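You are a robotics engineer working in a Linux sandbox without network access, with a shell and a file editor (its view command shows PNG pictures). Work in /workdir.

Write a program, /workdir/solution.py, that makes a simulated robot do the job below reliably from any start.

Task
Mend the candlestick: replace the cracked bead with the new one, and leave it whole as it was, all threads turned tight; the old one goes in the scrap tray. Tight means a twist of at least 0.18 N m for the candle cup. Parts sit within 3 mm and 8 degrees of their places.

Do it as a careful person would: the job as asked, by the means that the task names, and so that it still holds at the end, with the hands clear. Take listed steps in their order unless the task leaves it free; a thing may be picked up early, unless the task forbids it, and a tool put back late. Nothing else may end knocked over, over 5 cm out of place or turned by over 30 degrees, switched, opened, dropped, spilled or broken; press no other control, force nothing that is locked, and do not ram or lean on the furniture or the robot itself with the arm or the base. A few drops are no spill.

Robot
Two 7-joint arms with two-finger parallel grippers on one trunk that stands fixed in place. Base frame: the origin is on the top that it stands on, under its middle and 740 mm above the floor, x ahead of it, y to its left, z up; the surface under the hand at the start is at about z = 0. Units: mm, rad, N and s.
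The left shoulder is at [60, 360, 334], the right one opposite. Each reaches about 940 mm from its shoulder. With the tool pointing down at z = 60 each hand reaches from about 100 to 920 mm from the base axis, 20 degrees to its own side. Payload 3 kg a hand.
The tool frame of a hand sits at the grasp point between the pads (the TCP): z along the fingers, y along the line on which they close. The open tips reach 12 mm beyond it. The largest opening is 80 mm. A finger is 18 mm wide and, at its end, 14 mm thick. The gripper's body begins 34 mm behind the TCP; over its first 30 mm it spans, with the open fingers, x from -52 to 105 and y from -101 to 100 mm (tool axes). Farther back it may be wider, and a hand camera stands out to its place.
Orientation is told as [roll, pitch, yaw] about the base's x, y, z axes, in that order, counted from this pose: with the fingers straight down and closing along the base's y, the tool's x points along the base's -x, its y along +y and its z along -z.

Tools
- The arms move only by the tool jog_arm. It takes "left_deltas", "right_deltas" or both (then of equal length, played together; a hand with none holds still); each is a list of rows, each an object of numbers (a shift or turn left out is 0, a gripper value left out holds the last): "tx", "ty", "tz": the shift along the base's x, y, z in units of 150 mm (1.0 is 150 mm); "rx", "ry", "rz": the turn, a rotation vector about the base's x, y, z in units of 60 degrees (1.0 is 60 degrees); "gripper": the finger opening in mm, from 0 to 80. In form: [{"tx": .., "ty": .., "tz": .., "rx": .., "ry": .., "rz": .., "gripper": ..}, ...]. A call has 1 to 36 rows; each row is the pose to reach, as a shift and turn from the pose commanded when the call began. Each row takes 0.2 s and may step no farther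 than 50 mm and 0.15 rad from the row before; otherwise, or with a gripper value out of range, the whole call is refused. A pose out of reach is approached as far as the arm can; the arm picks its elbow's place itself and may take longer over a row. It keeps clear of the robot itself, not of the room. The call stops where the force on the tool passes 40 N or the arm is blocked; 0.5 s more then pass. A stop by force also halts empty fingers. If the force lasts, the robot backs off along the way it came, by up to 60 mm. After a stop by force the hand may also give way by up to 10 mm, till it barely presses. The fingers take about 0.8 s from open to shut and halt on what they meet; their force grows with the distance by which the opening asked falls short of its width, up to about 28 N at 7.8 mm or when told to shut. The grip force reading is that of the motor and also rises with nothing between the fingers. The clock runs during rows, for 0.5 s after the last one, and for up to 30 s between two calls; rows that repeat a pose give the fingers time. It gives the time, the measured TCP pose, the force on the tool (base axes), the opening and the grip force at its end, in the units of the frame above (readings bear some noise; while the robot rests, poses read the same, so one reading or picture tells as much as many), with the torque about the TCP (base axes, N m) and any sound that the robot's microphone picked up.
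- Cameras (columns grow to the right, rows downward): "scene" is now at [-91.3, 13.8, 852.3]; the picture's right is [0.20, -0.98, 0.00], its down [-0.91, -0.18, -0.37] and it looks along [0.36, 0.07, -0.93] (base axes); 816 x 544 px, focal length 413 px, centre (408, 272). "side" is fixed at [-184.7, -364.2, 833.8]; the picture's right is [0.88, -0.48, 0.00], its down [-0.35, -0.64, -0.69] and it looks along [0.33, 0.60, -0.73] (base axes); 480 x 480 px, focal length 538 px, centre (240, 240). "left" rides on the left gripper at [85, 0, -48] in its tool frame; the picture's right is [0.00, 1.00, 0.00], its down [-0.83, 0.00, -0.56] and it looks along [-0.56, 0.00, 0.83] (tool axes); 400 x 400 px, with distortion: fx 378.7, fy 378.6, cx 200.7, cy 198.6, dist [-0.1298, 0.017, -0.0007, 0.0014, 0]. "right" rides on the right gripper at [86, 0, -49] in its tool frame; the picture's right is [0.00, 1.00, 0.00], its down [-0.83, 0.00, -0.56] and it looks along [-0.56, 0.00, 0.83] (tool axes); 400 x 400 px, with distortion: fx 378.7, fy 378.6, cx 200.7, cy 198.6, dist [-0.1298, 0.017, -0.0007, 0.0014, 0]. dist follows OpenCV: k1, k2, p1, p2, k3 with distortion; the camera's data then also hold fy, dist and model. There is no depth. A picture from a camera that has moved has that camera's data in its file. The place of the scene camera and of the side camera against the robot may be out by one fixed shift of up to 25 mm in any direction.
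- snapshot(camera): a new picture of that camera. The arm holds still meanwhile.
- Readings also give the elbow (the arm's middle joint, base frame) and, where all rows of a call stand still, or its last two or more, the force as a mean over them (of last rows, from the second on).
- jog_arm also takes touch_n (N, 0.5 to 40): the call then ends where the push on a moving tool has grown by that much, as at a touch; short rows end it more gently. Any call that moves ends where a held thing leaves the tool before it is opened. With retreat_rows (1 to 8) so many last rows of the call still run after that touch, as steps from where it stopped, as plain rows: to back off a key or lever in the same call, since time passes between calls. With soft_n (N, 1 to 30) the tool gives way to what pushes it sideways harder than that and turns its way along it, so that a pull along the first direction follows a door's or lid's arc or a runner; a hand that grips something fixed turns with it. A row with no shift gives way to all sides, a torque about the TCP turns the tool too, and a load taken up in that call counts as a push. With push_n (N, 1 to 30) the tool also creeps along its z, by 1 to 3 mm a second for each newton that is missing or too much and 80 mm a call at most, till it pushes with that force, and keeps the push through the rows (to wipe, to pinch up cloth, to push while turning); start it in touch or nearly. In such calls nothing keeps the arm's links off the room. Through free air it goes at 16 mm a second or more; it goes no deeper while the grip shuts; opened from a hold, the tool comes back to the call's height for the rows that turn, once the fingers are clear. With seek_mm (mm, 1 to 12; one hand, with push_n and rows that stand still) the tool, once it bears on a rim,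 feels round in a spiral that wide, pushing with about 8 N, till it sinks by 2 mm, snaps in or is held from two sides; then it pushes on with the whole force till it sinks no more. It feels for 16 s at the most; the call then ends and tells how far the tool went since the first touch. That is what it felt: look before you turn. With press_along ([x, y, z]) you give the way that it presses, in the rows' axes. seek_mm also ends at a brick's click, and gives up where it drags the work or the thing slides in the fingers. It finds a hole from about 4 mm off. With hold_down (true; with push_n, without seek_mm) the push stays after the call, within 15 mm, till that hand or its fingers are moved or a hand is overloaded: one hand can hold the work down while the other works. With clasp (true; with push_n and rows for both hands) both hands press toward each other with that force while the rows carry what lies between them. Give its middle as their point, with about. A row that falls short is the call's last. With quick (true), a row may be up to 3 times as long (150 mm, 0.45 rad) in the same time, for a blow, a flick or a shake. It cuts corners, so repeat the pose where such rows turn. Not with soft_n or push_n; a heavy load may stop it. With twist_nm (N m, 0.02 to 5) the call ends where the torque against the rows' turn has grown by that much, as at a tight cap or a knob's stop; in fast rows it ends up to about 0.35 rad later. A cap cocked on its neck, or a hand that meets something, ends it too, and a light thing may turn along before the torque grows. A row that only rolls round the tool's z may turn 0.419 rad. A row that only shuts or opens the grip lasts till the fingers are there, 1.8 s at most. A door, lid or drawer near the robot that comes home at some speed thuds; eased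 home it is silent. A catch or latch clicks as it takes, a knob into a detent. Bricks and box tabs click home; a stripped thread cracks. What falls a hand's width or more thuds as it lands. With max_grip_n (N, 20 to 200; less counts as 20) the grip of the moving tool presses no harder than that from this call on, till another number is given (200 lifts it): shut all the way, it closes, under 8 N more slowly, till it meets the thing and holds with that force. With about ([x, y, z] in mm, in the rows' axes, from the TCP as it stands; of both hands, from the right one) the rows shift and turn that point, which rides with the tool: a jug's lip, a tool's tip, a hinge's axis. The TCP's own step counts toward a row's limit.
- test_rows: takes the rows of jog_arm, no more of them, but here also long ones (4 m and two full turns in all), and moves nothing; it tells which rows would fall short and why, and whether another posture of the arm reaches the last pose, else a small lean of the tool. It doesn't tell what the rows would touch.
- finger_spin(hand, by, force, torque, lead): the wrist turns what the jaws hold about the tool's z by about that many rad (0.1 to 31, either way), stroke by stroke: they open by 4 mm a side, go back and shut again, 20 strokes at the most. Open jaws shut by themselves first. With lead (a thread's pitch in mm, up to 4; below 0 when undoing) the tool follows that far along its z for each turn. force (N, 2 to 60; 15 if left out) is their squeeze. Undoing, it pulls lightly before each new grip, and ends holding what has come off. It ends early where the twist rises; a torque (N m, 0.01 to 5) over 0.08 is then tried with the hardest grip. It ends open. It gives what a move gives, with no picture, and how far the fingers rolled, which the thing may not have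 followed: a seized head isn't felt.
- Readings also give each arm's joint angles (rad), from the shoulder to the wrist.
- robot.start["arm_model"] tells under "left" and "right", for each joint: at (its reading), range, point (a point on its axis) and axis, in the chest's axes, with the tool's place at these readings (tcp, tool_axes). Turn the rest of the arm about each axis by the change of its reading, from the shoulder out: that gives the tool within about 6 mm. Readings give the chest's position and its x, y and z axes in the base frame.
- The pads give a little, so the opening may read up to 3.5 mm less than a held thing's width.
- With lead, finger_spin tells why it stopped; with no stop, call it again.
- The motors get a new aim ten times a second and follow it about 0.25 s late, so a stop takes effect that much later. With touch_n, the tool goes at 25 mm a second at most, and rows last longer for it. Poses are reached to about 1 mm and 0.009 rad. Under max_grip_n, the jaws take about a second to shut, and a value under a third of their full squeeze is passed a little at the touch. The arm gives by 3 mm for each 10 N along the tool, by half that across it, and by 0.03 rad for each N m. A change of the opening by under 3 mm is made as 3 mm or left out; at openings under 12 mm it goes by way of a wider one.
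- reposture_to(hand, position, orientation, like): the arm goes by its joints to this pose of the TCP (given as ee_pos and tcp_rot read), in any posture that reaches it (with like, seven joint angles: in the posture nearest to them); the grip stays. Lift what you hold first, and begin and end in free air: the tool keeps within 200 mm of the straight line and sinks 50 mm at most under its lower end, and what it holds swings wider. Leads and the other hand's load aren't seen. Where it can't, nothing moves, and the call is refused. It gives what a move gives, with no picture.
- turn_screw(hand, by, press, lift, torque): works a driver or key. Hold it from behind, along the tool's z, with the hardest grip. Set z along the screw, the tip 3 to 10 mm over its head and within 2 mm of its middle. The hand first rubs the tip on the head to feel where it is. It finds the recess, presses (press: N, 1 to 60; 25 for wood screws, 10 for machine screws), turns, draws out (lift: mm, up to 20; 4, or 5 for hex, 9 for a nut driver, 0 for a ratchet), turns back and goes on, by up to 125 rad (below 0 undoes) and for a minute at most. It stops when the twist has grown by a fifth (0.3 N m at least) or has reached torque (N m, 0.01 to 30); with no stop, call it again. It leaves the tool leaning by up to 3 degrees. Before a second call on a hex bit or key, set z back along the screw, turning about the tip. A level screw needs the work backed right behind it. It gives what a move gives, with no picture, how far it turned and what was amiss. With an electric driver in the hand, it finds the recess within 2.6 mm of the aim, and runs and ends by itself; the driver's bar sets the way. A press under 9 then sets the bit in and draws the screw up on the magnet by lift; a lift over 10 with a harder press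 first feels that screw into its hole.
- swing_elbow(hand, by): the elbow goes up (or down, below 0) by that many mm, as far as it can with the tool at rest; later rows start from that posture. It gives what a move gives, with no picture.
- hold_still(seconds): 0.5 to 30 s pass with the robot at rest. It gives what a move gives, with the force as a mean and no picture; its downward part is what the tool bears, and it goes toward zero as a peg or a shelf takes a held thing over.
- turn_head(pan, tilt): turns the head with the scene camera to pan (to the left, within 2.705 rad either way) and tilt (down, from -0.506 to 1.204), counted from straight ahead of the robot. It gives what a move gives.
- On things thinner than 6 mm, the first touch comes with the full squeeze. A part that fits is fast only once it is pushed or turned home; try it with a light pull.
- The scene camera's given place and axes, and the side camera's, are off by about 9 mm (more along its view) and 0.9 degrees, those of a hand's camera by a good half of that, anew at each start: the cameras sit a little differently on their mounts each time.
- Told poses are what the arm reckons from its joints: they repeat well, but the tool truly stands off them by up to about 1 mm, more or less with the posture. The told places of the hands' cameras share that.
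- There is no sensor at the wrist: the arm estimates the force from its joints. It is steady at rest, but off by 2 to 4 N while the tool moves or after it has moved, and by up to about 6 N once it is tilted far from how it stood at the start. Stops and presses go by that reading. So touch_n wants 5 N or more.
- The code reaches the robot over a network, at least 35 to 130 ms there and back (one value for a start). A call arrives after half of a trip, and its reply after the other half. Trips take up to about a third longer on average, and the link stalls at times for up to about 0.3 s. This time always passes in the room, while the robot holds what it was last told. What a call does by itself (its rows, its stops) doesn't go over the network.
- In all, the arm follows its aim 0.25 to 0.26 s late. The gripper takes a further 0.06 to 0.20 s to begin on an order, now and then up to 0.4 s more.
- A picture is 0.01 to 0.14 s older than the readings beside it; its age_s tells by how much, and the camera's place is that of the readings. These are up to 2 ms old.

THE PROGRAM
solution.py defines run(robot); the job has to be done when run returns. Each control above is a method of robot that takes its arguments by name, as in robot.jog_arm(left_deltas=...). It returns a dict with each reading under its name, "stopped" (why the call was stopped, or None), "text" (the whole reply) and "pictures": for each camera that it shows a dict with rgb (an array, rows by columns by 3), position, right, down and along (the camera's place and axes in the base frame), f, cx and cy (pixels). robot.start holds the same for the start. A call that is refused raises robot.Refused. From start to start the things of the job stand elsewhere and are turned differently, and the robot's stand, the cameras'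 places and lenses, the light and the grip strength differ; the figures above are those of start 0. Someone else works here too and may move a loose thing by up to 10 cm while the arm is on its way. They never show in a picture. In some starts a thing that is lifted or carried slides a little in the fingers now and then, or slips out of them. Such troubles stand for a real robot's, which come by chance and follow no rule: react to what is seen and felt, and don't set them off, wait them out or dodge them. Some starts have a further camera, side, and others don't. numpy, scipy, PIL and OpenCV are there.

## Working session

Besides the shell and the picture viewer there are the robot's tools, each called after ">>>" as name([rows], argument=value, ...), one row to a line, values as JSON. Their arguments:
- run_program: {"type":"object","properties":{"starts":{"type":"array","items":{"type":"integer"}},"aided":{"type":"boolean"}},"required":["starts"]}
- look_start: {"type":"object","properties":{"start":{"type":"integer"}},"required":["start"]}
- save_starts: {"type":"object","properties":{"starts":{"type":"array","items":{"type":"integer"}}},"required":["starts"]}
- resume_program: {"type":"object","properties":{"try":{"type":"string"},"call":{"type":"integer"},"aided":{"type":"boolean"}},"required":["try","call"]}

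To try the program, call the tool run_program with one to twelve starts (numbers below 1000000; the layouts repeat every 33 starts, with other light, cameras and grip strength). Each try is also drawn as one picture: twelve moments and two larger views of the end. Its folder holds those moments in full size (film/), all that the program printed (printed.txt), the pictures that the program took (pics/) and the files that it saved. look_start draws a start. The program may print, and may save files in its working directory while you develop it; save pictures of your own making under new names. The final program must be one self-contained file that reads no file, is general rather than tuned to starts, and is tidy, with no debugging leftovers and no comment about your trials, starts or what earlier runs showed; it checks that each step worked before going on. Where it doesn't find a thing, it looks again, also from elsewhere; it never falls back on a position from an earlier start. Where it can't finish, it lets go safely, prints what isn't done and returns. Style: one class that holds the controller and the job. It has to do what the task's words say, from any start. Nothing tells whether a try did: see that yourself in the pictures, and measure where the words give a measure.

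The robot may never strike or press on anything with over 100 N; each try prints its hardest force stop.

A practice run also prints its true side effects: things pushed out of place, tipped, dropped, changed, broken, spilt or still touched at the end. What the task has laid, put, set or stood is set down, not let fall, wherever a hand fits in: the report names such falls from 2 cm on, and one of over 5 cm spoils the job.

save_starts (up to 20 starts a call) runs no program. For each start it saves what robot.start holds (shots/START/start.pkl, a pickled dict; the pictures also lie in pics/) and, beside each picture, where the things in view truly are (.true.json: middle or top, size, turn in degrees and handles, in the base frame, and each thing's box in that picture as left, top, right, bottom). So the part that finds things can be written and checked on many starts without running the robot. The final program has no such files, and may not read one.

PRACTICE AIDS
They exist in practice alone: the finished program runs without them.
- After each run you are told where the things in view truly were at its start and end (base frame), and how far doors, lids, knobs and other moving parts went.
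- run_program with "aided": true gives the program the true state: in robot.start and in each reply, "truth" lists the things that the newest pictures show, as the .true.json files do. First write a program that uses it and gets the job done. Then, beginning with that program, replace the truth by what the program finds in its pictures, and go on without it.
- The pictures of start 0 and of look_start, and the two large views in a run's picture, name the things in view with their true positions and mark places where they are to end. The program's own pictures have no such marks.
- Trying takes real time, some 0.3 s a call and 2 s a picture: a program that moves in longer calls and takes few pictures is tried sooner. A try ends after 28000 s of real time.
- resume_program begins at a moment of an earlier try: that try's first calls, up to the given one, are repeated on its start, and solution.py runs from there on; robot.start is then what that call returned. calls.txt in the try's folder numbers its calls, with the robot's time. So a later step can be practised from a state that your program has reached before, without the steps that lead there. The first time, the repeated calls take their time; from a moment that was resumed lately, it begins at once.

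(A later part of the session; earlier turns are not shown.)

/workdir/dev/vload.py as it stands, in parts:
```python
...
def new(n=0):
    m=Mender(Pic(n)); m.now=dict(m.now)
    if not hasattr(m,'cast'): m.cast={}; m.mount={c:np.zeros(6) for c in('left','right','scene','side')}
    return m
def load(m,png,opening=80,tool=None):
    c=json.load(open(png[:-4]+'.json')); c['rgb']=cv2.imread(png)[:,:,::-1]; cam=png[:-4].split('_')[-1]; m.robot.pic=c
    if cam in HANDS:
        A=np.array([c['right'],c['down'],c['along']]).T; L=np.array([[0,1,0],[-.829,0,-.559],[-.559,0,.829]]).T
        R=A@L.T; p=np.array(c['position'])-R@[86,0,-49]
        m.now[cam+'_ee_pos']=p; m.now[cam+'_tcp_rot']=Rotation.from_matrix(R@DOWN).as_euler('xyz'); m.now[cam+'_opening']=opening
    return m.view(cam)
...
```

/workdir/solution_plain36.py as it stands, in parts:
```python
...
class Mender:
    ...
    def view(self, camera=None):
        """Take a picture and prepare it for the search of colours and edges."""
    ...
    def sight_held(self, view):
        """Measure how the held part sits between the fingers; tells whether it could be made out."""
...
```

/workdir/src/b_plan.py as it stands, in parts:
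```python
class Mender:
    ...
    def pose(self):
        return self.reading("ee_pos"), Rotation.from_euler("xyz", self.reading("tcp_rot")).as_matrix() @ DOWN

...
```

View /workdir/view/m.png

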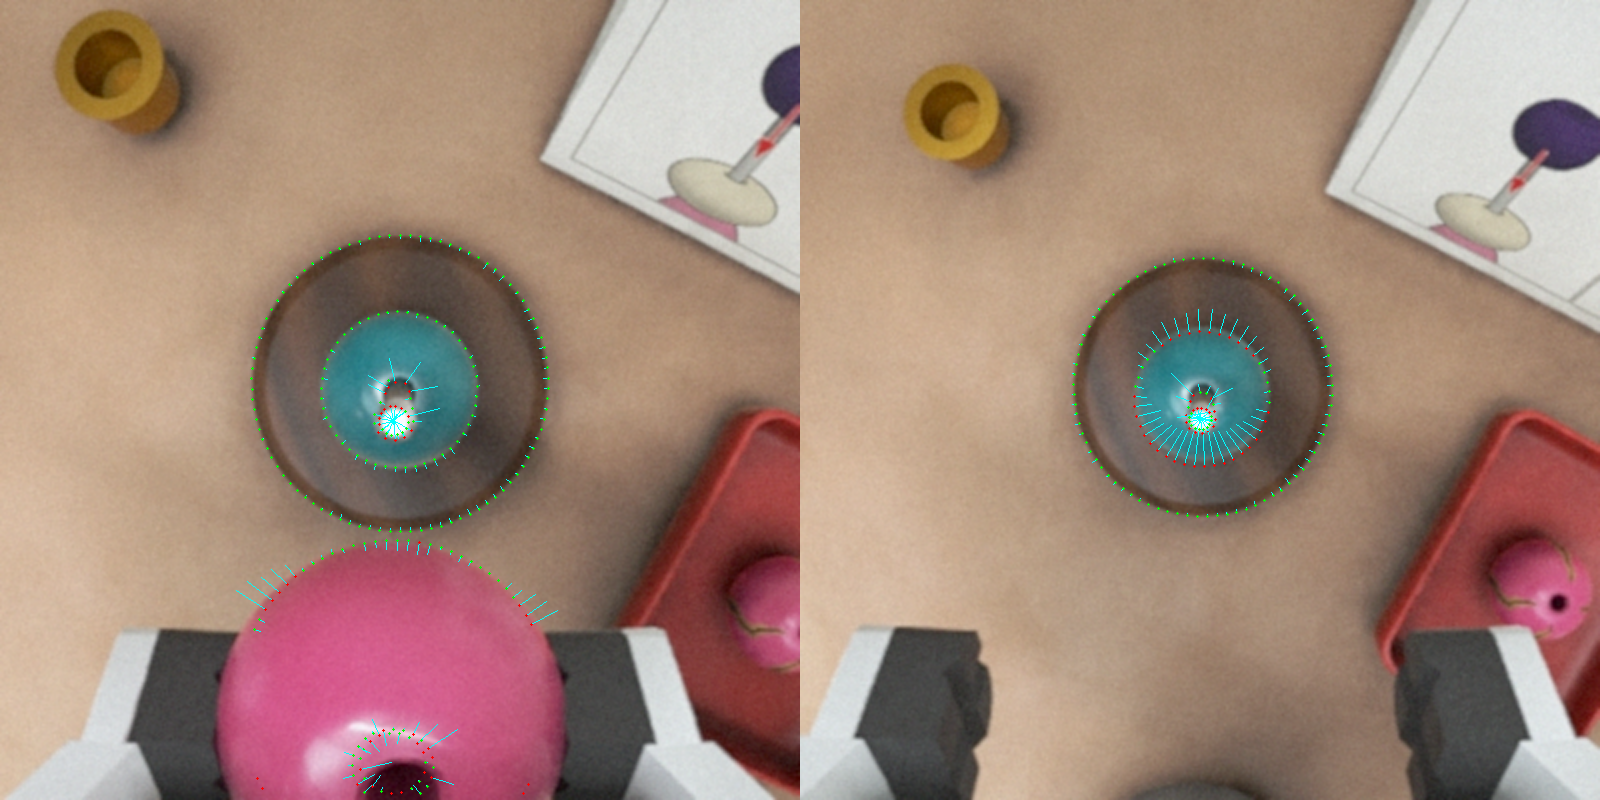

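```bash
cd /workdir/dev && cat > held.py <<'E'
from vload import *
TRUE = {"new": "bead", "cracked": "cracked bead", "flat": "flat bead", "small": "small bead", "cup": "candle cup"}
def collect():
    out=[]
    for d in sorted(glob.glob('/workdir/runs/0[23]*/data.pkl')):
        run=d.split('/')[-2]
        if int(run[:3])<26: continue
        try: recs=pickle.load(open(d,'rb'))
        except Exception: continue
        log=open(d[:-8]+'log.txt').read().split('\n') if os.path.exists(d[:-8]+'log.txt') else []
        for i,l in enumerate(log):
            if l.startswith('   held') and '(old)' not in l and 'true [' in l:
                k=[int(x.split('picture')[1].split()[0]) for x in log[max(0,i-8):i] if '] picture' in x]
                if k and recs[k[-1]-1]['held']:
                    r=recs[k[-1]-1]; r['run']=run; r['k']=k[-1]; out.append(r)
    pickle.dump(out,open('/tmp/held.pkl','wb')); print(len(out))
M0=None
def one(r):
    global M0
    M0=M0 or new(0); m=M0; m.now=r['now']; m.hand=r['hand']; m.held=r['held']; m.mount=r['mount']; m.cast=dict(r['cast']); m.robot.pic=r['pic']; m.stick=r['stick']; m.stack=list(r['stack']); m.loose={}
    return m,m.view(r['cam'])
def job(i):
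    r=R[i]; m,v=one(r); name=m.held[0]; p,T=m.pose(); prior=p+T@m.held[1]; ok=m.sight_held(v)
    t=r['truth'][TRUE[name]]; tc=np.array(t['centre'],float)
    est=p+T@m.held[1]; u=T[:,0]*[1,1,0]; u/=np.linalg.norm(u); B=np.array([u,np.cross(UP,u),UP])
    return name,ok,B@(est-tc),B@(prior-tc),math.degrees(math.acos(min(1,(T@m.held[2])[2])))-(t.get('tilt') or 0)
def evaluate(show=12):
    from multiprocessing import Pool
    global R
    R=pickle.load(open('/tmp/held.pkl','rb'))
    res=Pool(2).map(job,range(len(R)),8)
    for name in TRUE:
        E=np.array([e for n,ok,e,p,t in res if n==name]); Pr=np.array([p for n,ok,e,p,t in res if n==name]); ok=np.array([ok for n,ok,e,p,t in res if n==name])
        lat=np.hypot(E[:,0],E[:,1]); tl=np.array([t for n,ok,e,p,t in res if n==name])
        print(f'{name:8s} n={len(E)} fail={(~ok).sum()} med={np.median(E,0).round(2)} mad={(1.48*np.median(abs(E-np.median(E,0)),0)).round(2)} lat>1.5:{(lat>1.5).sum()} >2:{(lat>2).sum()} |z|>2.5:{(abs(E[:,2])>2.5).sum()} tilt>4:{(abs(tl)>4).sum()} | prior med={np.median(Pr,0).round(2)} lat>1.5:{(np.hypot(Pr[:,0],Pr[:,1])>1.5).sum()} z>2.5:{(abs(Pr[:,2])>2.5).sum()}')
    order=sorted(range(len(R)),key=lambda i:-np.linalg.norm(res[i][2]*[1,1,.4]))
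    for i in order[:show]: print(i,R[i]['run'],R[i]['k'],res[i][0],res[i][1],res[i][2].round(1),res[i][3].round(1),round(res[i][4]))
    return res
if __name__=='__main__':
    if sys.argv[1:]==['collect']: collect()
    t0=time.time(); evaluate(20); print(time.time()-t0)
E
OMP_NUM_THREADS=1 python3 held.py collect
```

```text
750
new      n=130 fail=2 med=[-0.17 -0.17  0.8 ] mad=[0.51 0.55 0.71] lat>1.5:7 >2:1 |z|>2.5:6 tilt>4:6 | prior med=[-0.07 -0.12  0.21] lat>1.5:5 z>2.5:4
cracked  n=65 fail=0 med=[-0.04 -0.15  0.72] mad=[0.56 0.57 0.92] lat>1.5:2 >2:1 |z|>2.5:4 tilt>4:2 | prior med=[ 0.05 -0.03 -0.09] lat>1.5:3 z>2.5:3
flat     n=180 fail=0 med=[-0.25 -0.02  0.77] mad=[0.6  0.51 0.78] lat>1.5:9 >2:0 |z|>2.5:1 tilt>4:5 | prior med=[-0.1  -0.03  0.03] lat>1.5:8 z>2.5:1
small    n=178 fail=0 med=[-0.33  0.    0.57] mad=[0.61 0.56 1.17] lat>1.5:9 >2:4 |z|>2.5:15 tilt>4:14 | prior med=[-0.04 -0.01  0.1 ] lat>1.5:4 z>2.5:9
cup      n=197 fail=3 med=[0.26 0.15 0.99] mad=[0.83 0.57 0.94] lat>1.5:27 >2:10 |z|>2.5:5 tilt>4:12 | prior med=[0.08 0.06 0.4 ] lat>1.5:17 z>2.5:17
429 029_start35 78 cup False [5.5 0.  5.4] [5.5 0.  5.4] 23
247 027_start19 265 cup True [4.9 1.9 3.9] [5.6 0.9 0.1] -30
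190 027_start14 81 cup False [  1.3  -1.2 -12.8] [  1.3  -1.2 -12.8] -39
191 027_start14 89 cup True [4.8 0.5 1. ] [ 4.4 -0.4  2.2] -32
475 031_start107 30 small True [-1.8 -0.6 -9.4] [-0.1 -0.6  0.1] -10
433 029_start35 105 cup True [ 3.9 -0.5  2.1] [ 3.6 -0.5  2.5] -32
336 028_start13 35 small True [-1.1 -0.1 -8.7] [0.1 0.1 0.9] -9
528 033_start55 94 cup True [0.9 1.6 7.3] [4.  0.8 3.2] 7
42 026_start18 179 cup True [3.2 0.8 1.3] [ 3.1 -0.2 -0.1] 0
545 034_start113 24 cracked True [-1.1  1.2 -6.8] [-0.7  0.6 -0. ] 0
431 029_start35 98 cup True [3.  0.4 1.9] [2.6 0.7 2.7] -28
32 026_start18 27 cup True [ 2.8 -1.1  2.2] [ 2.1 -0.9  2.5] 0
132 026_start9 21 small True [-1.9  0.5 -4.7] [-0.4  0.1  0.7] -1
350 028_start18 40 new True [-1.1  1.4  4.1] [-0.5  1.2 -0.3] -4
331 028_start13 18 small True [-1.1 -1.  -4.7] [ 0.5 -1.1  1.3] -11
392 028_start26 33 small True [-1.2 -0.2 -5.1] [-0.1 -0.1 -0.2] 0
37 026_start18 72 new False [ 0.2  2.1 -2.8] [ 0.2  2.1 -2.8] -24
505 033_start45 44 cup True [ 0.6  2.2 -0.1] [-0.3  0.1 -1. ] -3
352 028_start18 46 small True [-0.7  2.2  0.1] [-0.8  1.4  0.9] -4
35 026_start18 37 cracked True [2.  0.3 2.7] [ 0.6 -0.4  0.6] -1
372.23384165763855
```

```bash
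cd /workdir; ls; wc -l src/*.py; cat src/a1_head.py src/a2_shapes.py
```

```text
dev
exp
mont.py
pics
runs
shots
solution.py
solution_base30.py
solution_plain36.py
src
src_ctx3
src_ctx4
src_ctx5
src_ctx6
src_ctx7
src_ctx8
src_old
start0
summ.py
view
  111 src/a1_head.py
   25 src/a2_shapes.py
  422 src/b_plan.py
  265 src/c_see.py
  213 src/d_look.py
  419 src/e_job.py
 1455 total
"""Mend the candlestick: swap its cracked bead for the new one and screw the cup tight again.

Lengths are in mm and angles in rad, in the robot's base frame unless said otherwise.
"""
import math
from operator import itemgetter

import cv2
import numpy as np
from scipy.optimize import least_squares
from scipy.spatial.distance import cdist
from scipy.spatial.transform import Rotation

first = itemgetter(0)

HANDS = ("right", "left")
UP = np.array([0.0, 0.0, 1.0])
DOWN = np.diag([-1.0, 1.0, -1.0])

# The arms: joints turn about z and y in turn, each a link's offset from the one before.
SHOULDER = {"left": np.array([60.0, 360, 334]), "right": np.array([60.0, -360, 334])}
SENSE = {"left": np.array([-1.0, 1, -1, 1, -1, 1, -1]), "right": np.ones(7)}
LINKS = np.array([[0, 0, 0], [0, 0, 0], [0, 0, 0], [82.5, 0, 316], [-82.5, 0, 384], [0, 0, 0], [-88, 0, 207]])
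EFFORT = np.array([1.0, 1.5, 1.0, 1.5, 0.6, 0.6, 0.35])
ELBOW_BEND = 0.9

# The posture of an idle arm, and how it changes as the shoulder turns under the resting hand.
REST = np.array([0, -0.37, -0.49, 2.35, 0, 1.78, 0])
SWIVEL = np.array([1, 0.17, -1.13, -0.1, 0, 0.29, 0])

# Balls that cover the right arm (link, x, y, z, radius), of which the left is the mirror image,
# and a hand (x, y, z, radius in the tool frame).
ARM = np.array([
    (0, 0, -82, -20, 58), (0, -10, -30, -45, 60), (1, 0, 80, 15, 60), (1, 0, 30, 50, 60), (1, 0, 0, 130, 58),
    (1, 0, 0, 200, 58), (2, 0, 0, 250, 55), (2, 45, 30, 290, 55), (2, 82, 55, 316, 56),
    (3, 0, -55, 0, 56), (3, -45, -30, 35, 55), (3, -82, 0, 75, 57), (4, 0, 0, -240, 57), (4, 0, 35, -185, 50),
    (4, 0, 75, -135, 38), (4, 0, 85, -90, 38), (4, 0, 88, -50, 40), (4, 0, 82, 0, 50), (4, 0, 30, 0, 50),
    (5, 0, 0, 0, 48), (5, -45, 0, 0, 48), (5, -88, 0, -32, 50), (5, -88, 0, 20, 46), (6, 0, 0, -137, 46),
    (6, 0, -50, -128, 26), (6, 0, -74, -126, 25), (6, 0, 60, -96, 12), (6, 0, 88, -96, 14)])
PALM = np.array(
    [(0, y, -50, 17) for y in (-86, -58, -29, 0, 29, 58, 86)] + [(0, y, -80, 21) for y in (-81, -41, 0, 41, 81)]
    + [(0, 0, -105, 32), (-40, 0, -58, 16), (-40, 0, -76, 16), (42, 0, -85, 9), (60, 0, -77, 9)]
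    + [(x, 0, z, 14) for x in (82, 96) for z in (-52, -69)], float)
FINGER = np.array([(0, 7, 3, 9), (0, 9, -11, 12), (0, 12, -25, 14)], float)

# How far from the TCP a part's middle may lie for the pads to hold it (tool axes).
PADS = np.array([6.5, 5, 9.5])

# Upright prisms (x, y, yaw, half length, half width, rounding, foot, top): the robot's stand, the
# arms' plates and the bounds of the room that the arms keep to.
STAND = [(0, 0, 0, 0, 0, 50, 0, 46), (0, 0, 0, 0, 0, 42, 46, 92), (-21, 0, 0, 90, 20, 6, 91, 106)]
FIXED = np.array(
    STAND + [(19, y, 0, 83, 65, 30, 0, 25) for y in (-360, 360)]
    + [(x, 0, 0, 1000, 2000, 0, 0, top) for x, top in ((1550, 2000), (-1290, 2000), (-1110, 290))]
    + [(0, y, 0, 2000, 1000, 0, 0, 220) for y in (-1520, 1520)])

# Balls that cover the mast, the head and the arms' pedestals, and how far a hand has to keep from the robot.
TRUNK = np.array(
    [(-8 - 152 * t, 0, 110 + 740 * t, 20) for t in np.linspace(0, 1, 24)] + [(-140, 0, 860, 110)]
    + [ball for side in (-1, 1) for ball in [(23, 348 * side, 47, 86), (63, 351 * side, 102, 86)]
       + [(60, 358 * side, z, 60) for z in (165, 200, 235, 270)]])
BERTH = 12

# What the arms keep above until the table has been seen.
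UNSEEN = (380, 0, 0, 230, 520, 0, 0, 270)

# The hand's camera and its line of sight, in the tool frame.
LENS, SIGHT = np.array([86.0, 0, -49]), np.array([-0.56, 0, 0.83])

# The parts: radius, height, height of the middle on the whole candlestick, width between the
# fingers, where the middle lies in the tool frame when held, the lean of the tool that keeps the
# palm clear of the rod, and by how much that lean may be missed.
PARTS = {
    "large": dict(radius=23, height=42, seat=51),
    "cracked": dict(radius=20, height=36, seat=90, width=40, hold=(2, 0, 1.5), lean=0.7, askew=0.2),
    "new": dict(radius=20, height=36, seat=90, width=40, hold=(3.5, 0, 2), lean=0.7, askew=0.2),
    "flat": dict(radius=22, height=19, seat=117.5, width=44, hold=(-1, 0, 2.4), lean=0.7, askew=0.2),
    "small": dict(radius=17, height=26, seat=140, width=34, hold=(0, 0, 1.2), lean=0.7, askew=0.2),
    "cup": dict(radius=18, height=40, seat=173, width=30, hold=(0, 0, 6), lean=0.0, askew=0.06),
}

# The tilts in which a fallen part may lie, and how far off them.
CUP_TILTS, BEAD_TILTS = ((1.465, np.pi), 1e-4), ((0.5, 0.95, 1.5), 0.3)

NAMES = {"stick": "the candlestick", "tray": "the scrap tray", "cup": "the candle cup",
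         **{name: f"the {name} bead" for name in ("cracked", "new", "flat", "small")}}
FOUND = ("large", "cracked", "flat", "small", "cup")
MENDED = ("large", "new", "flat", "small", "cup")

# The height of the rod's tip, the turns and the depth of the cup's thread, and the twist asked (N m).
ROD_TOP = 162
THREAD = 3
TIGHT = 0.18

# The tray (half length, half width, height, floor) and the standing leaflet (half length, half depth, height).
TRAY = (60, 50, 24, 4)
LEAFLET = (210, 96, 265)

# The middle of the table's near part, and the middle and radius of the search for the leaflet.
MIDDLE = np.array([170.0, 0, 0])
LEAFLET_SITE = (np.array([450.0, 50, 0]), 300)

# The turns and leans of the tool to choose from, and the leans in which it can work at the table.
YAWS = np.arange(24) * np.pi / 12
LEANS = np.array([-0.55, -0.4, -0.2, 0, 0.35, 0.55, 0.7, 0.85, 0.95, 1.05])
TABLE_LEANS = (-0.45, 0.9)

# How far before a part the tool stops to look, and how high a travelling hand keeps.
BACK_OFF, CRUISE = 60, 45
MOST_STEPS, MOST_TROUBLES = 200, 30

# Shapes as convex pieces turned on a lathe (radius and height about the middle), and the rings
# on their ends (radius, height, shade inside, least cosine of the view from which they show).
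SHAPES = {name: [[(PARTS[name]["radius"] * math.cos(a), PARTS[name]["height"] / 2 * math.sin(a) / math.sin(arc))
                  for a in np.linspace(-arc, arc, 21)]]
          for name, arc in dict(large=1.15, cracked=1.12, new=1.12, flat=1.0, small=0.96).items()}
SHAPES["cup"] = [[(9.5, -20), (9.5, -14)], [(9.5, -14), (15, -8), (15, 16)], [(15, 16), (18, 20)]]
SHAPES["foot"] = [[(51, 0), (52, 2), (52, 11), (47, 16)]]
RINGS = {name: [(radius, end * (part["height"] / 2 - depth), None, 0.4) for end in (1, -1)
                for radius, depth in ((3.55, 0.7), (4.35, 0))] for name, part in PARTS.items()}
RINGS["cup"] = [(11.5, 20, "dark", 0.25)]
RINGS["rod"] = [(2.2, ROD_TOP, "bright", 0.97)]

# Colours as stretches in the plane of log(red / green) and log(blue / green), and their spread.
TABLE_COLOUR = np.array([0.265, -0.225])
COLOURS = {
    "large": ((-0.45, 0.0), (-1.8, 0.1), 0.17),
    "cracked": ((0.55, 0.25), (1.5, 0.6), 0.13),
    "new": ((0.55, 0.25), (1.5, 0.6), 0.13),
    "flat": ((0.04, -0.16), (0.09, -0.36), 0.055),
    "small": ((0.3, 0.4), (0.55, 1.2), 0.15),
    "cup": ((0.35, -0.75), (0.55, -1.6), 0.22),
    "tray": ((0.7, 0.0), (1.7, -0.2), 0.1),
    "paper": ((0.0, -0.03), (0.04, -0.11), 0.05),
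    "table": ((0.21, -0.15), (0.31, -0.26), 0.05),
}
```

```bash
cd /workdir; cat src/b_plan.py
```

```text
class Mender:
    """Holds the controller (kinematics, planning, moves, vision) and the job."""

    def __init__(self, robot):
        self.robot = robot
        self.now = robot.start
        self.limits = np.array(robot.start["arm_model"]["right"]["range"])
        self.limits[3, 0] = ELBOW_BEND
        self.rng = np.random.default_rng(0)
        self.hand = HANDS[0]
        self.commanded = self.pose()
        self.cast = {}
        self.mount = {camera: np.zeros(6) for camera in (*HANDS, "scene")}
        self.overview = None
        self.surveyed = None
        self.calibrated = set()
        self.stick = None
        self.tray = None
        self.leaflet = None
        self.stack = list(FOUND)
        self.loose = {}
        self.held = None
        self.lost = []
        self.blanks = []
        self.shunned = []
        self.awkward = {hand: np.zeros((0, 7)) for hand in HANDS}
        self.entered = []
        self.misses = 0
        self.troubles = 0
        self.swap = False
        self.wound = THREAD * 2 * np.pi + 0.7
        self.seat = None
        self.twists = []
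        self.scrapped = False
        self.tight = False

    # ------------------------------------------------------------------ kinematics

    @staticmethod
    def spin(axis, angle):
        """Rotation matrices about the x, y or z axis (0, 1, 2) for any array of angles."""
        angle = np.asarray(angle, float)
        turn = np.zeros(angle.shape + (3, 3))
        i, j = (axis + 1) % 3, (axis + 2) % 3
        turn[..., axis, axis] = 1
        turn[..., i, i] = turn[..., j, j] = np.cos(angle)
        turn[..., j, i] = np.sin(angle)
        turn[..., i, j] = -np.sin(angle)
        return turn

    def aim(self, yaw, lean):
        """The tool's axes with the fingers down, leant so that the camera rises, then turned."""
        return self.spin(2, yaw) @ self.spin(1, lean) @ DOWN

    def chain(self, joints, hand=None):
        """Places and axes of an arm's seven links; the last is the tool."""
        hand = hand or self.hand
        joints = np.asarray(joints, float) * SENSE[hand]
        turn = np.broadcast_to(np.eye(3), joints.shape[:-1] + (3, 3))
        place, places, turns = SHOULDER[hand], [], []
        for k in range(7):
            place = place + turn @ LINKS[k]
            turn = turn @ self.spin(1 if k % 2 else 2, joints[..., k])
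            places.append(place)
            turns.append(turn)
        return np.stack(places, -2), np.stack(turns, -3)

    def slack(self, joints):
        """How far the postures are from the nearest joint limit."""
        return np.minimum(joints - self.limits[:, 0], self.limits[:, 1] - joints).min(-1)

    def postures(self, place, turn):
        """Postures that reach a pose, one for each of many angles of the last joint."""
        q7 = np.linspace(*self.limits[6], 72) * SENSE[self.hand][6]
        wrist = turn @ self.spin(2, -q7)
        span = place - wrist @ LINKS[6] - SHOULDER[self.hand]
        upper, fore = np.linalg.norm(LINKS[3:5], axis=1)
        straight = math.atan2(LINKS[3, 0], LINKS[3, 2]) - math.atan2(LINKS[4, 0], LINKS[4, 2])
        found = []
        with np.errstate(invalid="ignore", divide="ignore"):
            q4 = straight + np.arccos(((span ** 2).sum(1) - upper ** 2 - fore ** 2) / (2 * upper * fore))
            in_fore = self.spin(1, -q4) @ LINKS[3] + LINKS[4]
            in_wrist = np.einsum("nij,ni->nj", wrist, span)
            roll = np.arcsin(-in_wrist[:, 1] / in_fore[:, 0])
            for q5 in (roll, np.pi - roll):
                q6 = np.arctan2(in_fore[:, 0] * np.cos(q5), in_fore[:, 2]) - np.arctan2(in_wrist[:, 0], in_wrist[:, 2])
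                arm = wrist @ self.spin(1, -q6) @ self.spin(2, -q5) @ self.spin(1, -q4)
                for s in (1, -1):
                    q1 = np.arctan2(s * arm[:, 1, 2], s * arm[:, 0, 2])
                    q3 = np.arctan2(s * arm[:, 2, 1], -s * arm[:, 2, 0])
                    found.append(np.stack([q1, s * np.arccos(arm[:, 2, 2]), q3, q4, q5, q6, q7], 1))
        middle = self.limits.mean(1)
        found = (np.concatenate(found) * SENSE[self.hand] - middle + np.pi) % (2 * np.pi) - np.pi + middle
        return found[self.slack(found) > 0]

    def follow(self, joints, place, turn):
        """The postures in which short straight moves to these poses end."""
        for _ in range(2):
            places, turns = self.chain(joints)
            axes = np.stack([turns[..., k, :, 1 if k % 2 else 2] for k in range(7)], -2) * SENSE[self.hand][:, None]
            rates = np.concatenate([np.cross(axes, places[..., 6:, :] - places) / 300, axes], -1)
            twist = np.cross(turns[..., 6, :, :], turn, axis=-2).sum(-1) / 2
            error = np.concatenate([(place - places[..., 6, :]) / 300, twist], -1)
            square = np.swapaxes(rates, -1, -2) @ rates + 1e-5 * np.eye(6)
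            joints = joints + (rates @ np.linalg.solve(square, error[..., None]))[..., 0]
        return joints

    # ------------------------------------------------------------------ room around the arms

    def obstacles(self, spare=None):
        """Prisms and balls that this arm must keep off; spare names a part that it may touch."""
        prisms = [*FIXED, UNSEEN] if self.overview is None else list(FIXED)
        if self.stick is not None:
            prisms += [(*self.stick[:2], 0, 0, 0, 52, 0, 22), (*self.stick[:2], 0, 0, 0, 30, 0, 30)]
            if spare not in self.stack:
                prisms.append((*self.stick[:2], 0, 0, 0, 3, 0, ROD_TOP))
                for name in self.stack:
                    part = PARTS[name]
                    prisms.append((*self.stick[:2], 0, 0, 0, part["radius"], 0, part["seat"] + part["height"] / 2))
        for name, (centre, _) in self.loose.items():
            if name != spare:
                prisms.append((*centre[:2], 0, 0, 0, PARTS[name]["radius"] + 2, 0, centre[2] + 20))
        if self.tray is not None:
            (x, y, yaw), (length, width, height, _) = self.tray, TRAY
            for u, v, a, b in ((length - 2, 0, 2, width), (2 - length, 0, 2, width),
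                               (0, width - 2, length, 2), (0, 2 - width, length, 2)):
                prisms.append((*([x, y] + self.spin(2, yaw)[:2, :2] @ [u, v]), yaw, a, b, 0, 0, height))
        if self.leaflet is not None:
            length, depth, height = LEAFLET
            for t in np.arange(8) / 8:
                prisms.append((*self.leaflet, length, depth * (1 - t), 10, 0, height * (t + 1 / 8) + 8))
        other = HANDS[1 - HANDS.index(self.hand)]
        places, turns = self.chain(self.joints(other), other)
        balls = np.r_[self.arm_balls(places, turns, other), self.hand_balls(places[6], turns[6], 80)]
        return np.array(prisms, np.float32), np.r_[TRUNK, balls]

    def arm_balls(self, places, turns, hand=None):
        """Balls that cover an arm whose links stand so."""
        link, offsets = ARM[:, 0], ARM[:, 1:4] * [1, SENSE[hand or self.hand][0], 1]
        centres = places[..., link, :] + np.einsum("...nij,nj->...ni", turns[..., link, :, :], offsets)
        return np.concatenate([centres, np.broadcast_to(ARM[:, 4:], centres.shape[:-1] + (1,))], -1)

    @staticmethod
    def hand_balls(place, turn, opening, load=0):
        """Balls that cover the palm, then the fingers, then a held thing of radius load."""
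        finger = FINGER + [0, opening / 2, 0, 0]
        local = np.concatenate([PALM, finger, finger * [1, -1, 1, 1], [(0, 0, 0, load)]])
        centres = place[..., None, :] + local[:, :3] @ np.swapaxes(turn, -1, -2)
        return np.concatenate([centres, np.broadcast_to(local[:, 3:], centres.shape[:-1] + (1,))], -1)

    @staticmethod
    def gaps(balls, obstacles, berth=BERTH):
        """Each ball's distance from the nearest obstacle, the robot's own parts counting as wider by berth."""
        prisms, others = obstacles
        x, y, z = (balls[..., k, None].astype(np.float32) for k in range(3))
        x, y, cos, sin = x - prisms[:, 0], y - prisms[:, 1], np.cos(prisms[:, 2]), np.sin(prisms[:, 2])

        def corner(a, b):
            return np.hypot(np.maximum(a, 0), np.maximum(b, 0)) + np.minimum(np.maximum(a, b), 0)

        side = corner(abs(x * cos + y * sin) - prisms[:, 3], abs(y * cos - x * sin) - prisms[:, 4]) - prisms[:, 5]
        solid = corner(side, np.maximum(prisms[:, 6] - z, z - prisms[:, 7]))
        solid[..., :len(STAND)] -= 0.7 * berth
        round_ = (cdist(balls[..., :3].reshape(-1, 3), others[:, :3]) - others[:, 3]).min(1) - berth
        return np.minimum(solid.min(-1), round_.reshape(balls.shape[:-1])) - balls[..., 3]

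    def arm_room(self, joints, obstacles):
        """The least distance of the arm's links from the obstacles, the table and each other."""
        places, turns = self.chain(joints)
        arm = self.arm_balls(places, turns)
        palm = self.hand_balls(places[..., 6, :], turns[..., 6, :, :], 80)[..., :len(PALM), :]
        moving = arm[..., 5:, :]
        room = np.minimum(self.gaps(moving, obstacles, 2), moving[..., 2] - moving[..., 3]).min(-1)
        for near, far, give in ((arm[..., :7, :], arm[..., 14:, :], -2), (arm[..., :7, :], palm, -4),
                                (arm[..., 12:18, :], palm[..., [0, 6, 7, 11, 18, 20], :], 15)):
            between = near[..., :, None, :] - far[..., None, :, :]
            apart = np.linalg.norm(between[..., :3], axis=-1) - near[..., :, None, 3] - far[..., None, :, 3]
            room = np.minimum(room, apart.min((-1, -2)) + give)
        return room

    def rooms(self, joints, obstacles):
        """The room of a travelling arm, the hand's height over the cruising level, and each hand ball's room."""
        places, turns = self.chain(joints)
        load = PARTS[self.held[0]]["radius"] + 10 if self.held else 0
        balls = self.hand_balls(places[..., 6, :], turns[..., 6, :, :], self.reading("opening"), load)
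        height = (balls[..., 2] - balls[..., 3]).min(-1) - CRUISE
        whole = np.stack([self.arm_room(joints, obstacles), height], -1)
        return np.concatenate([whole, self.gaps(balls, obstacles)], -1)

    # ------------------------------------------------------------------ planning

    def ways(self, places, turns, spare=None, opening=80, extra=0.0):
        """Rate the ways in which an arm can follow one of several paths of the tool.

        places and turns hold one path to a row, extra a cost for each path. Gives a list of
        (cost, row, first posture), the best first.
        """
        turns = np.broadcast_to(turns, places.shape + (3,))
        obstacles = self.obstacles(spare)
        balls = self.hand_balls(places, turns, opening)[..., :-1, :]
        palm = balls[..., :len(PALM), :]
        palm[..., 3] += 2
        room = np.minimum(self.gaps(balls, obstacles).min((1, 2)), (palm[..., 2] - palm[..., 3]).min((1, 2)))
        found = [(row, q) for row in np.flatnonzero(room > 2) for q in self.postures(places[row, 0], turns[row, 0])]
        if not found:
            return []
        rows, begin = (np.array(column) for column in zip(*found))
        here = self.joints()
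        cost = (np.broadcast_to(extra, room.shape) + 6 / room.clip(2, 40))[rows]
        cost = cost + 0.5 * np.linalg.norm((begin - here) * EFFORT, axis=1) + 0.25 * (begin[:, [1, 2, 4]] ** 2).sum(1)
        cost += 3 * (abs(begin[:, 4]) > 1.8)
        cost += 3 * np.exp(-cdist(begin, self.awkward[self.hand], "sqeuclidean") / 0.3).sum(1)
        joints, worst = begin, np.zeros(len(rows))
        for k in range(places.shape[1]):
            after = self.follow(joints, places[rows, k], turns[rows, k])
            slack, clear = self.slack(after), self.arm_room(after, obstacles)
            worst = np.maximum(worst, 0.3 / slack.clip(0.01, 0.5) + 40 / clear.clip(1, 70))
            keep = (slack > 0.04) & (clear > 12) & (abs(after - joints)[:, :6].max(1) < 0.35)
            rows, begin, cost, joints, worst = rows[keep], begin[keep], cost[keep], after[keep], worst[keep]
            if not len(rows):
                return []
        return [(cost[i] + worst[i], rows[i], begin[i]) for i in np.argsort(cost + worst)]

    def advance(self, begin, end, clear):
        """The share of each line from a posture in begin to one in end along which clear holds."""
        begin, end = np.broadcast_arrays(begin, end)
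        step = 0.03 / (np.linalg.norm((end - begin) * EFFORT, axis=1) + 1e-6)
        done, going = np.zeros(len(begin)), np.arange(len(begin))
        while len(going):
            share = np.minimum(done[going, None] + step[going, None] * np.arange(1, 7), 1)
            passed = clear(begin[going, None] + share[..., None] * (end - begin)[going, None]).cumprod(1)
            done[going] = np.maximum(done[going], (share * passed).max(1))
            going = going[(passed[:, -1] > 0) & (share[:, -1] < 1)]
        return done

    def route(self, goal, barred):
        """Postures that lead to goal in straight lines of the joints, clear of things and of the barred postures.

        Random branches grow from both ends till two of them can be joined, with less room asked as time goes on.
        """
        ends, obstacles = np.array([self.joints(), goal]), self.obstacles()
        at_ends, trees = self.rooms(ends, obstacles), [[[end]] for end in ends]

        def clear(joints):
            away = np.linalg.norm((joints[..., None, :] - ends) * EFFORT, axis=-1)
            needed = (at_ends - 2 + 40 * away[..., None]).min(-2).clip(None, asked)
            free = (self.rooms(joints, obstacles) > needed).all(-1)
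            for posture in barred:
                free &= np.linalg.norm((joints - posture) * EFFORT, axis=-1) >= (away.min(-1) / 2).clip(None, 0.3)
            return free

        old = [0, 0]
        for asked in np.r_[25, np.arange(25, 10, -1), np.full(45, 10)]:
            tips = [np.array([branch[-1] for branch in tree]) for tree in trees]
            apart = cdist(tips[0] * EFFORT, tips[1] * EFFORT)
            apart += self.rng.uniform(size=apart.shape)
            pairs = {(i, apart[i].argmin()) for i in range(old[0], len(tips[0]))}
            pairs |= {(apart[:, j].argmin(), j) for j in range(old[1], len(tips[1]))}
            near, far = np.array(sorted(pairs), int).reshape(-1, 2).T
            joined = self.advance(tips[0][near], tips[1][far], clear) == 1
            paths = [trees[0][i] + trees[1][j][::-1] for i, j in zip(near[joined], far[joined])]
            if paths:
                return self.shorten(min(paths, key=self.length), clear)
            old = [len(tree) for tree in trees]
            for tree, known in zip(trees, tips):
                tree += [tree[stem] + [tip] for stem, tip in self.sprouts(known, clear)]
        return []

    def sprouts(self, known, clear, count=16):
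        """Random postures, mostly with the hand higher, that can be reached from known ones: (which, posture)."""
        places, turns = (values[:, 6] for values in self.chain(known))
        weights = np.exp(places[:, 2].clip(0, 330) / 300)
        stems = self.rng.choice(len(known), count, p=weights / weights.sum())
        shifts = self.rng.normal(0, 40, (count, 3)) + 60 * UP * (places[stems, 2:] < 300)
        aims = self.follow(known[stems], places[stems] + shifts, turns[stems])
        aims += self.rng.normal(0, 0.7, (count, 7)) * self.rng.uniform(size=(count, 1)) ** 2 / EFFORT
        aims = aims.clip(self.limits[:, 0] + 0.2, self.limits[:, 1] - 0.2)
        return [(stem, known[stem] + (1 if share == 1 else 0.8 * share) * (aim - known[stem]))
                for stem, aim, share in zip(stems, aims, self.advance(known[stems], aims, clear)) if share > 0.3]

    @staticmethod
    def length(path):
        return np.linalg.norm(np.diff(path, axis=0) * EFFORT, axis=1).sum()

    def shorten(self, path, clear):
        """Cut the corners of a path of postures and draw it taut; gives it without its first."""
        kept = path[:1]
        while len(path) > 1:
            reached = self.advance(path[0], np.array(path[1:]), clear) == 1
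            path = path[1 + np.flatnonzero(reached).max(initial=0):]
            kept.append(path[0])
        for k in [*range(1, len(kept) - 1)] * 4:
            before, via, after = kept[k - 1:k + 2]
            options = via + ((before + after) / 2 - via) * self.rng.uniform(-0.6, 1.2, (8, 7)).clip(0, 1)
            for end in (before, after):
                options = options[self.advance(end, options, clear) == 1]
            kept[k] = min([via, *options], key=lambda option: self.length([before, option, after]))
        return kept[1:]

    # ------------------------------------------------------------------ moves

    def reading(self, name, hand=None):
        return np.array(self.now[f"{hand or self.hand}_{name}"], float)

    def joints(self, hand=None):
        return self.reading("joint angles", hand)

    def pose(self):
        return self.reading("ee_pos"), Rotation.from_euler("xyz", self.reading("tcp_rot")).as_matrix() @ DOWN

    def origin(self):
        """The pose from which rows count: the one last commanded, unless the tool didn't get there."""
        place, turn = self.pose()
        return self.commanded if np.linalg.norm(self.commanded[0] - place) < 2 else (place, turn)

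    def jog(self, rows, **limits):
        """Play rows of (shift, turn vector); tells why the call was stopped, if it was."""
        keys, (place, turn) = ("tx", "ty", "tz", "rx", "ry", "rz"), self.origin()
        deltas = [dict(zip(keys, map(float, (*(shift / 150), *(twist * 3 / math.pi))))) for shift, twist in rows]
        self.now = self.robot.jog_arm(**{self.hand + "_deltas": deltas}, **limits)
        shift, twist = rows[-1]
        aimed = place + shift, Rotation.from_rotvec(twist).as_matrix() @ turn
        self.commanded = self.pose() if self.now["stopped"] else aimed
        return self.now["stopped"]

    def slide(self, place, turn=None, step=25.0, **limits):
        """Move the tool along a straight line, by step mm a row."""
        here, axes = self.origin()
        twist = np.zeros(3) if turn is None else Rotation.from_matrix(turn @ axes.T).as_rotvec()
        count = min(36, math.ceil(max(np.linalg.norm(place - here) / step, np.linalg.norm(twist) / 0.12, 1)))
        return self.jog([((place - here) * t, twist * t) for t in np.arange(1, count + 1) / count], **limits)

    def reach(self, place, turn, step=25.0, **limits):
        """Slide to a pose; tells whether the tool got there."""
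        for _ in range(2):
            if self.slide(place, turn, step, **limits):
                break
            if np.linalg.norm(place - self.pose()[0]) < 2:
                return True
        return False

    def roll(self, angle, step, pause=0, **limits):
        """Turn the upright tool about its own axis, anticlockwise as seen from above."""
        count = math.ceil(abs(angle) / step)
        twist = -angle * self.pose()[1][:, 2]
        return self.jog([(np.zeros(3), twist * max(k, 0) / count) for k in range(1 - pause, count + 1)], **limits)

    def grip(self, opening):
        self.now = self.robot.jog_arm(**{self.hand + "_deltas": [{"gripper": float(opening)}]})

    def back_away(self):
        """Shift the tool a little, to where the arm has the most room."""
        place, turn = self.pose()
        places = place + np.r_[self.ring(30, 0, 8), self.ring(21, 21, 8), [30 * UP]]
        joints = self.follow(np.tile(self.joints(), (len(places), 1)), places, turn)
        room = self.rooms(joints, self.obstacles()).min(-1) - 100 * (self.slack(joints) < 0)
        self.slide(places[room.argmax()], step=10)

    def shun(self, joints):
        """Remember a posture that brought trouble, so that others are preferred."""
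        self.awkward[self.hand] = np.r_[self.awkward[self.hand], [joints]]

    def hop(self, joints):
        """Go by the joints to a nearby posture; tells whether the robot would."""
        place, turn = (values[6] for values in self.chain(joints))
        try:
            self.now = self.robot.reposture_to(hand=self.hand, position=place.tolist(), like=joints.tolist(),
                                               orientation=Rotation.from_matrix(turn @ DOWN).as_euler("xyz").tolist())
        except self.robot.Refused:
            return False
        self.commanded = place, turn
        self.check(not self.now["stopped"], f"the arm was stopped on its way: {self.now['stopped']}")
        return True

    def travel(self, goal):
        """Take the arm to a posture, planning anew where it refuses a hop or strays; tells whether it got there."""
        barred = []
        for _ in range(5):
            path = [self.joints(), *self.route(goal, barred)]
            hops = [joints for here, via in zip(path, path[1:])
                    for joints in np.linspace(here, via, 2 + int(abs((via - here) * EFFORT).max() / 0.9))[1:]]
            for joints in hops:
                if not self.hop(joints):
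                    barred.append((self.joints() + joints) / 2)
                    self.back_away()
                    break
                if joints is hops[-1]:
                    return abs(self.chain(self.joints())[0] - self.chain(goal)[0]).max() < 30
                if abs(self.joints() - joints).max() > 0.15:
                    break
            if not hops:
                self.back_away()
            if not hops or len(barred) > 2:
                break
        return False

    def enter(self, ways):
        """Travel to the start of the best way that can be got to, and give its row."""
        tried = []
        for _, row, joints in ways:
            if len(tried) < 6 and all(abs(joints - other).max() > 0.4 for other in tried):
                if self.travel(joints):
                    self.entered = [joints]
                    return row
                tried.append(joints)
                self.shun(joints)
        raise LookupError(f"the {self.hand} arm has no clear way there")

    @staticmethod
    def check(condition, trouble):
        if not condition:
            raise RuntimeError(trouble)

    def stand_by(self):
        """Hold the hand high at its own side, the narrow side of the shoulder toward the candlestick."""
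        facing = 0.0
        if self.stick is not None:
            x, y, _ = self.stick - SHOULDER[self.hand]
            facing = math.atan2(y * SENSE[self.hand][0], x)
        self.enter((0, 0, REST + share * facing * SWIVEL) for share in (1, 0.6, 0))
```

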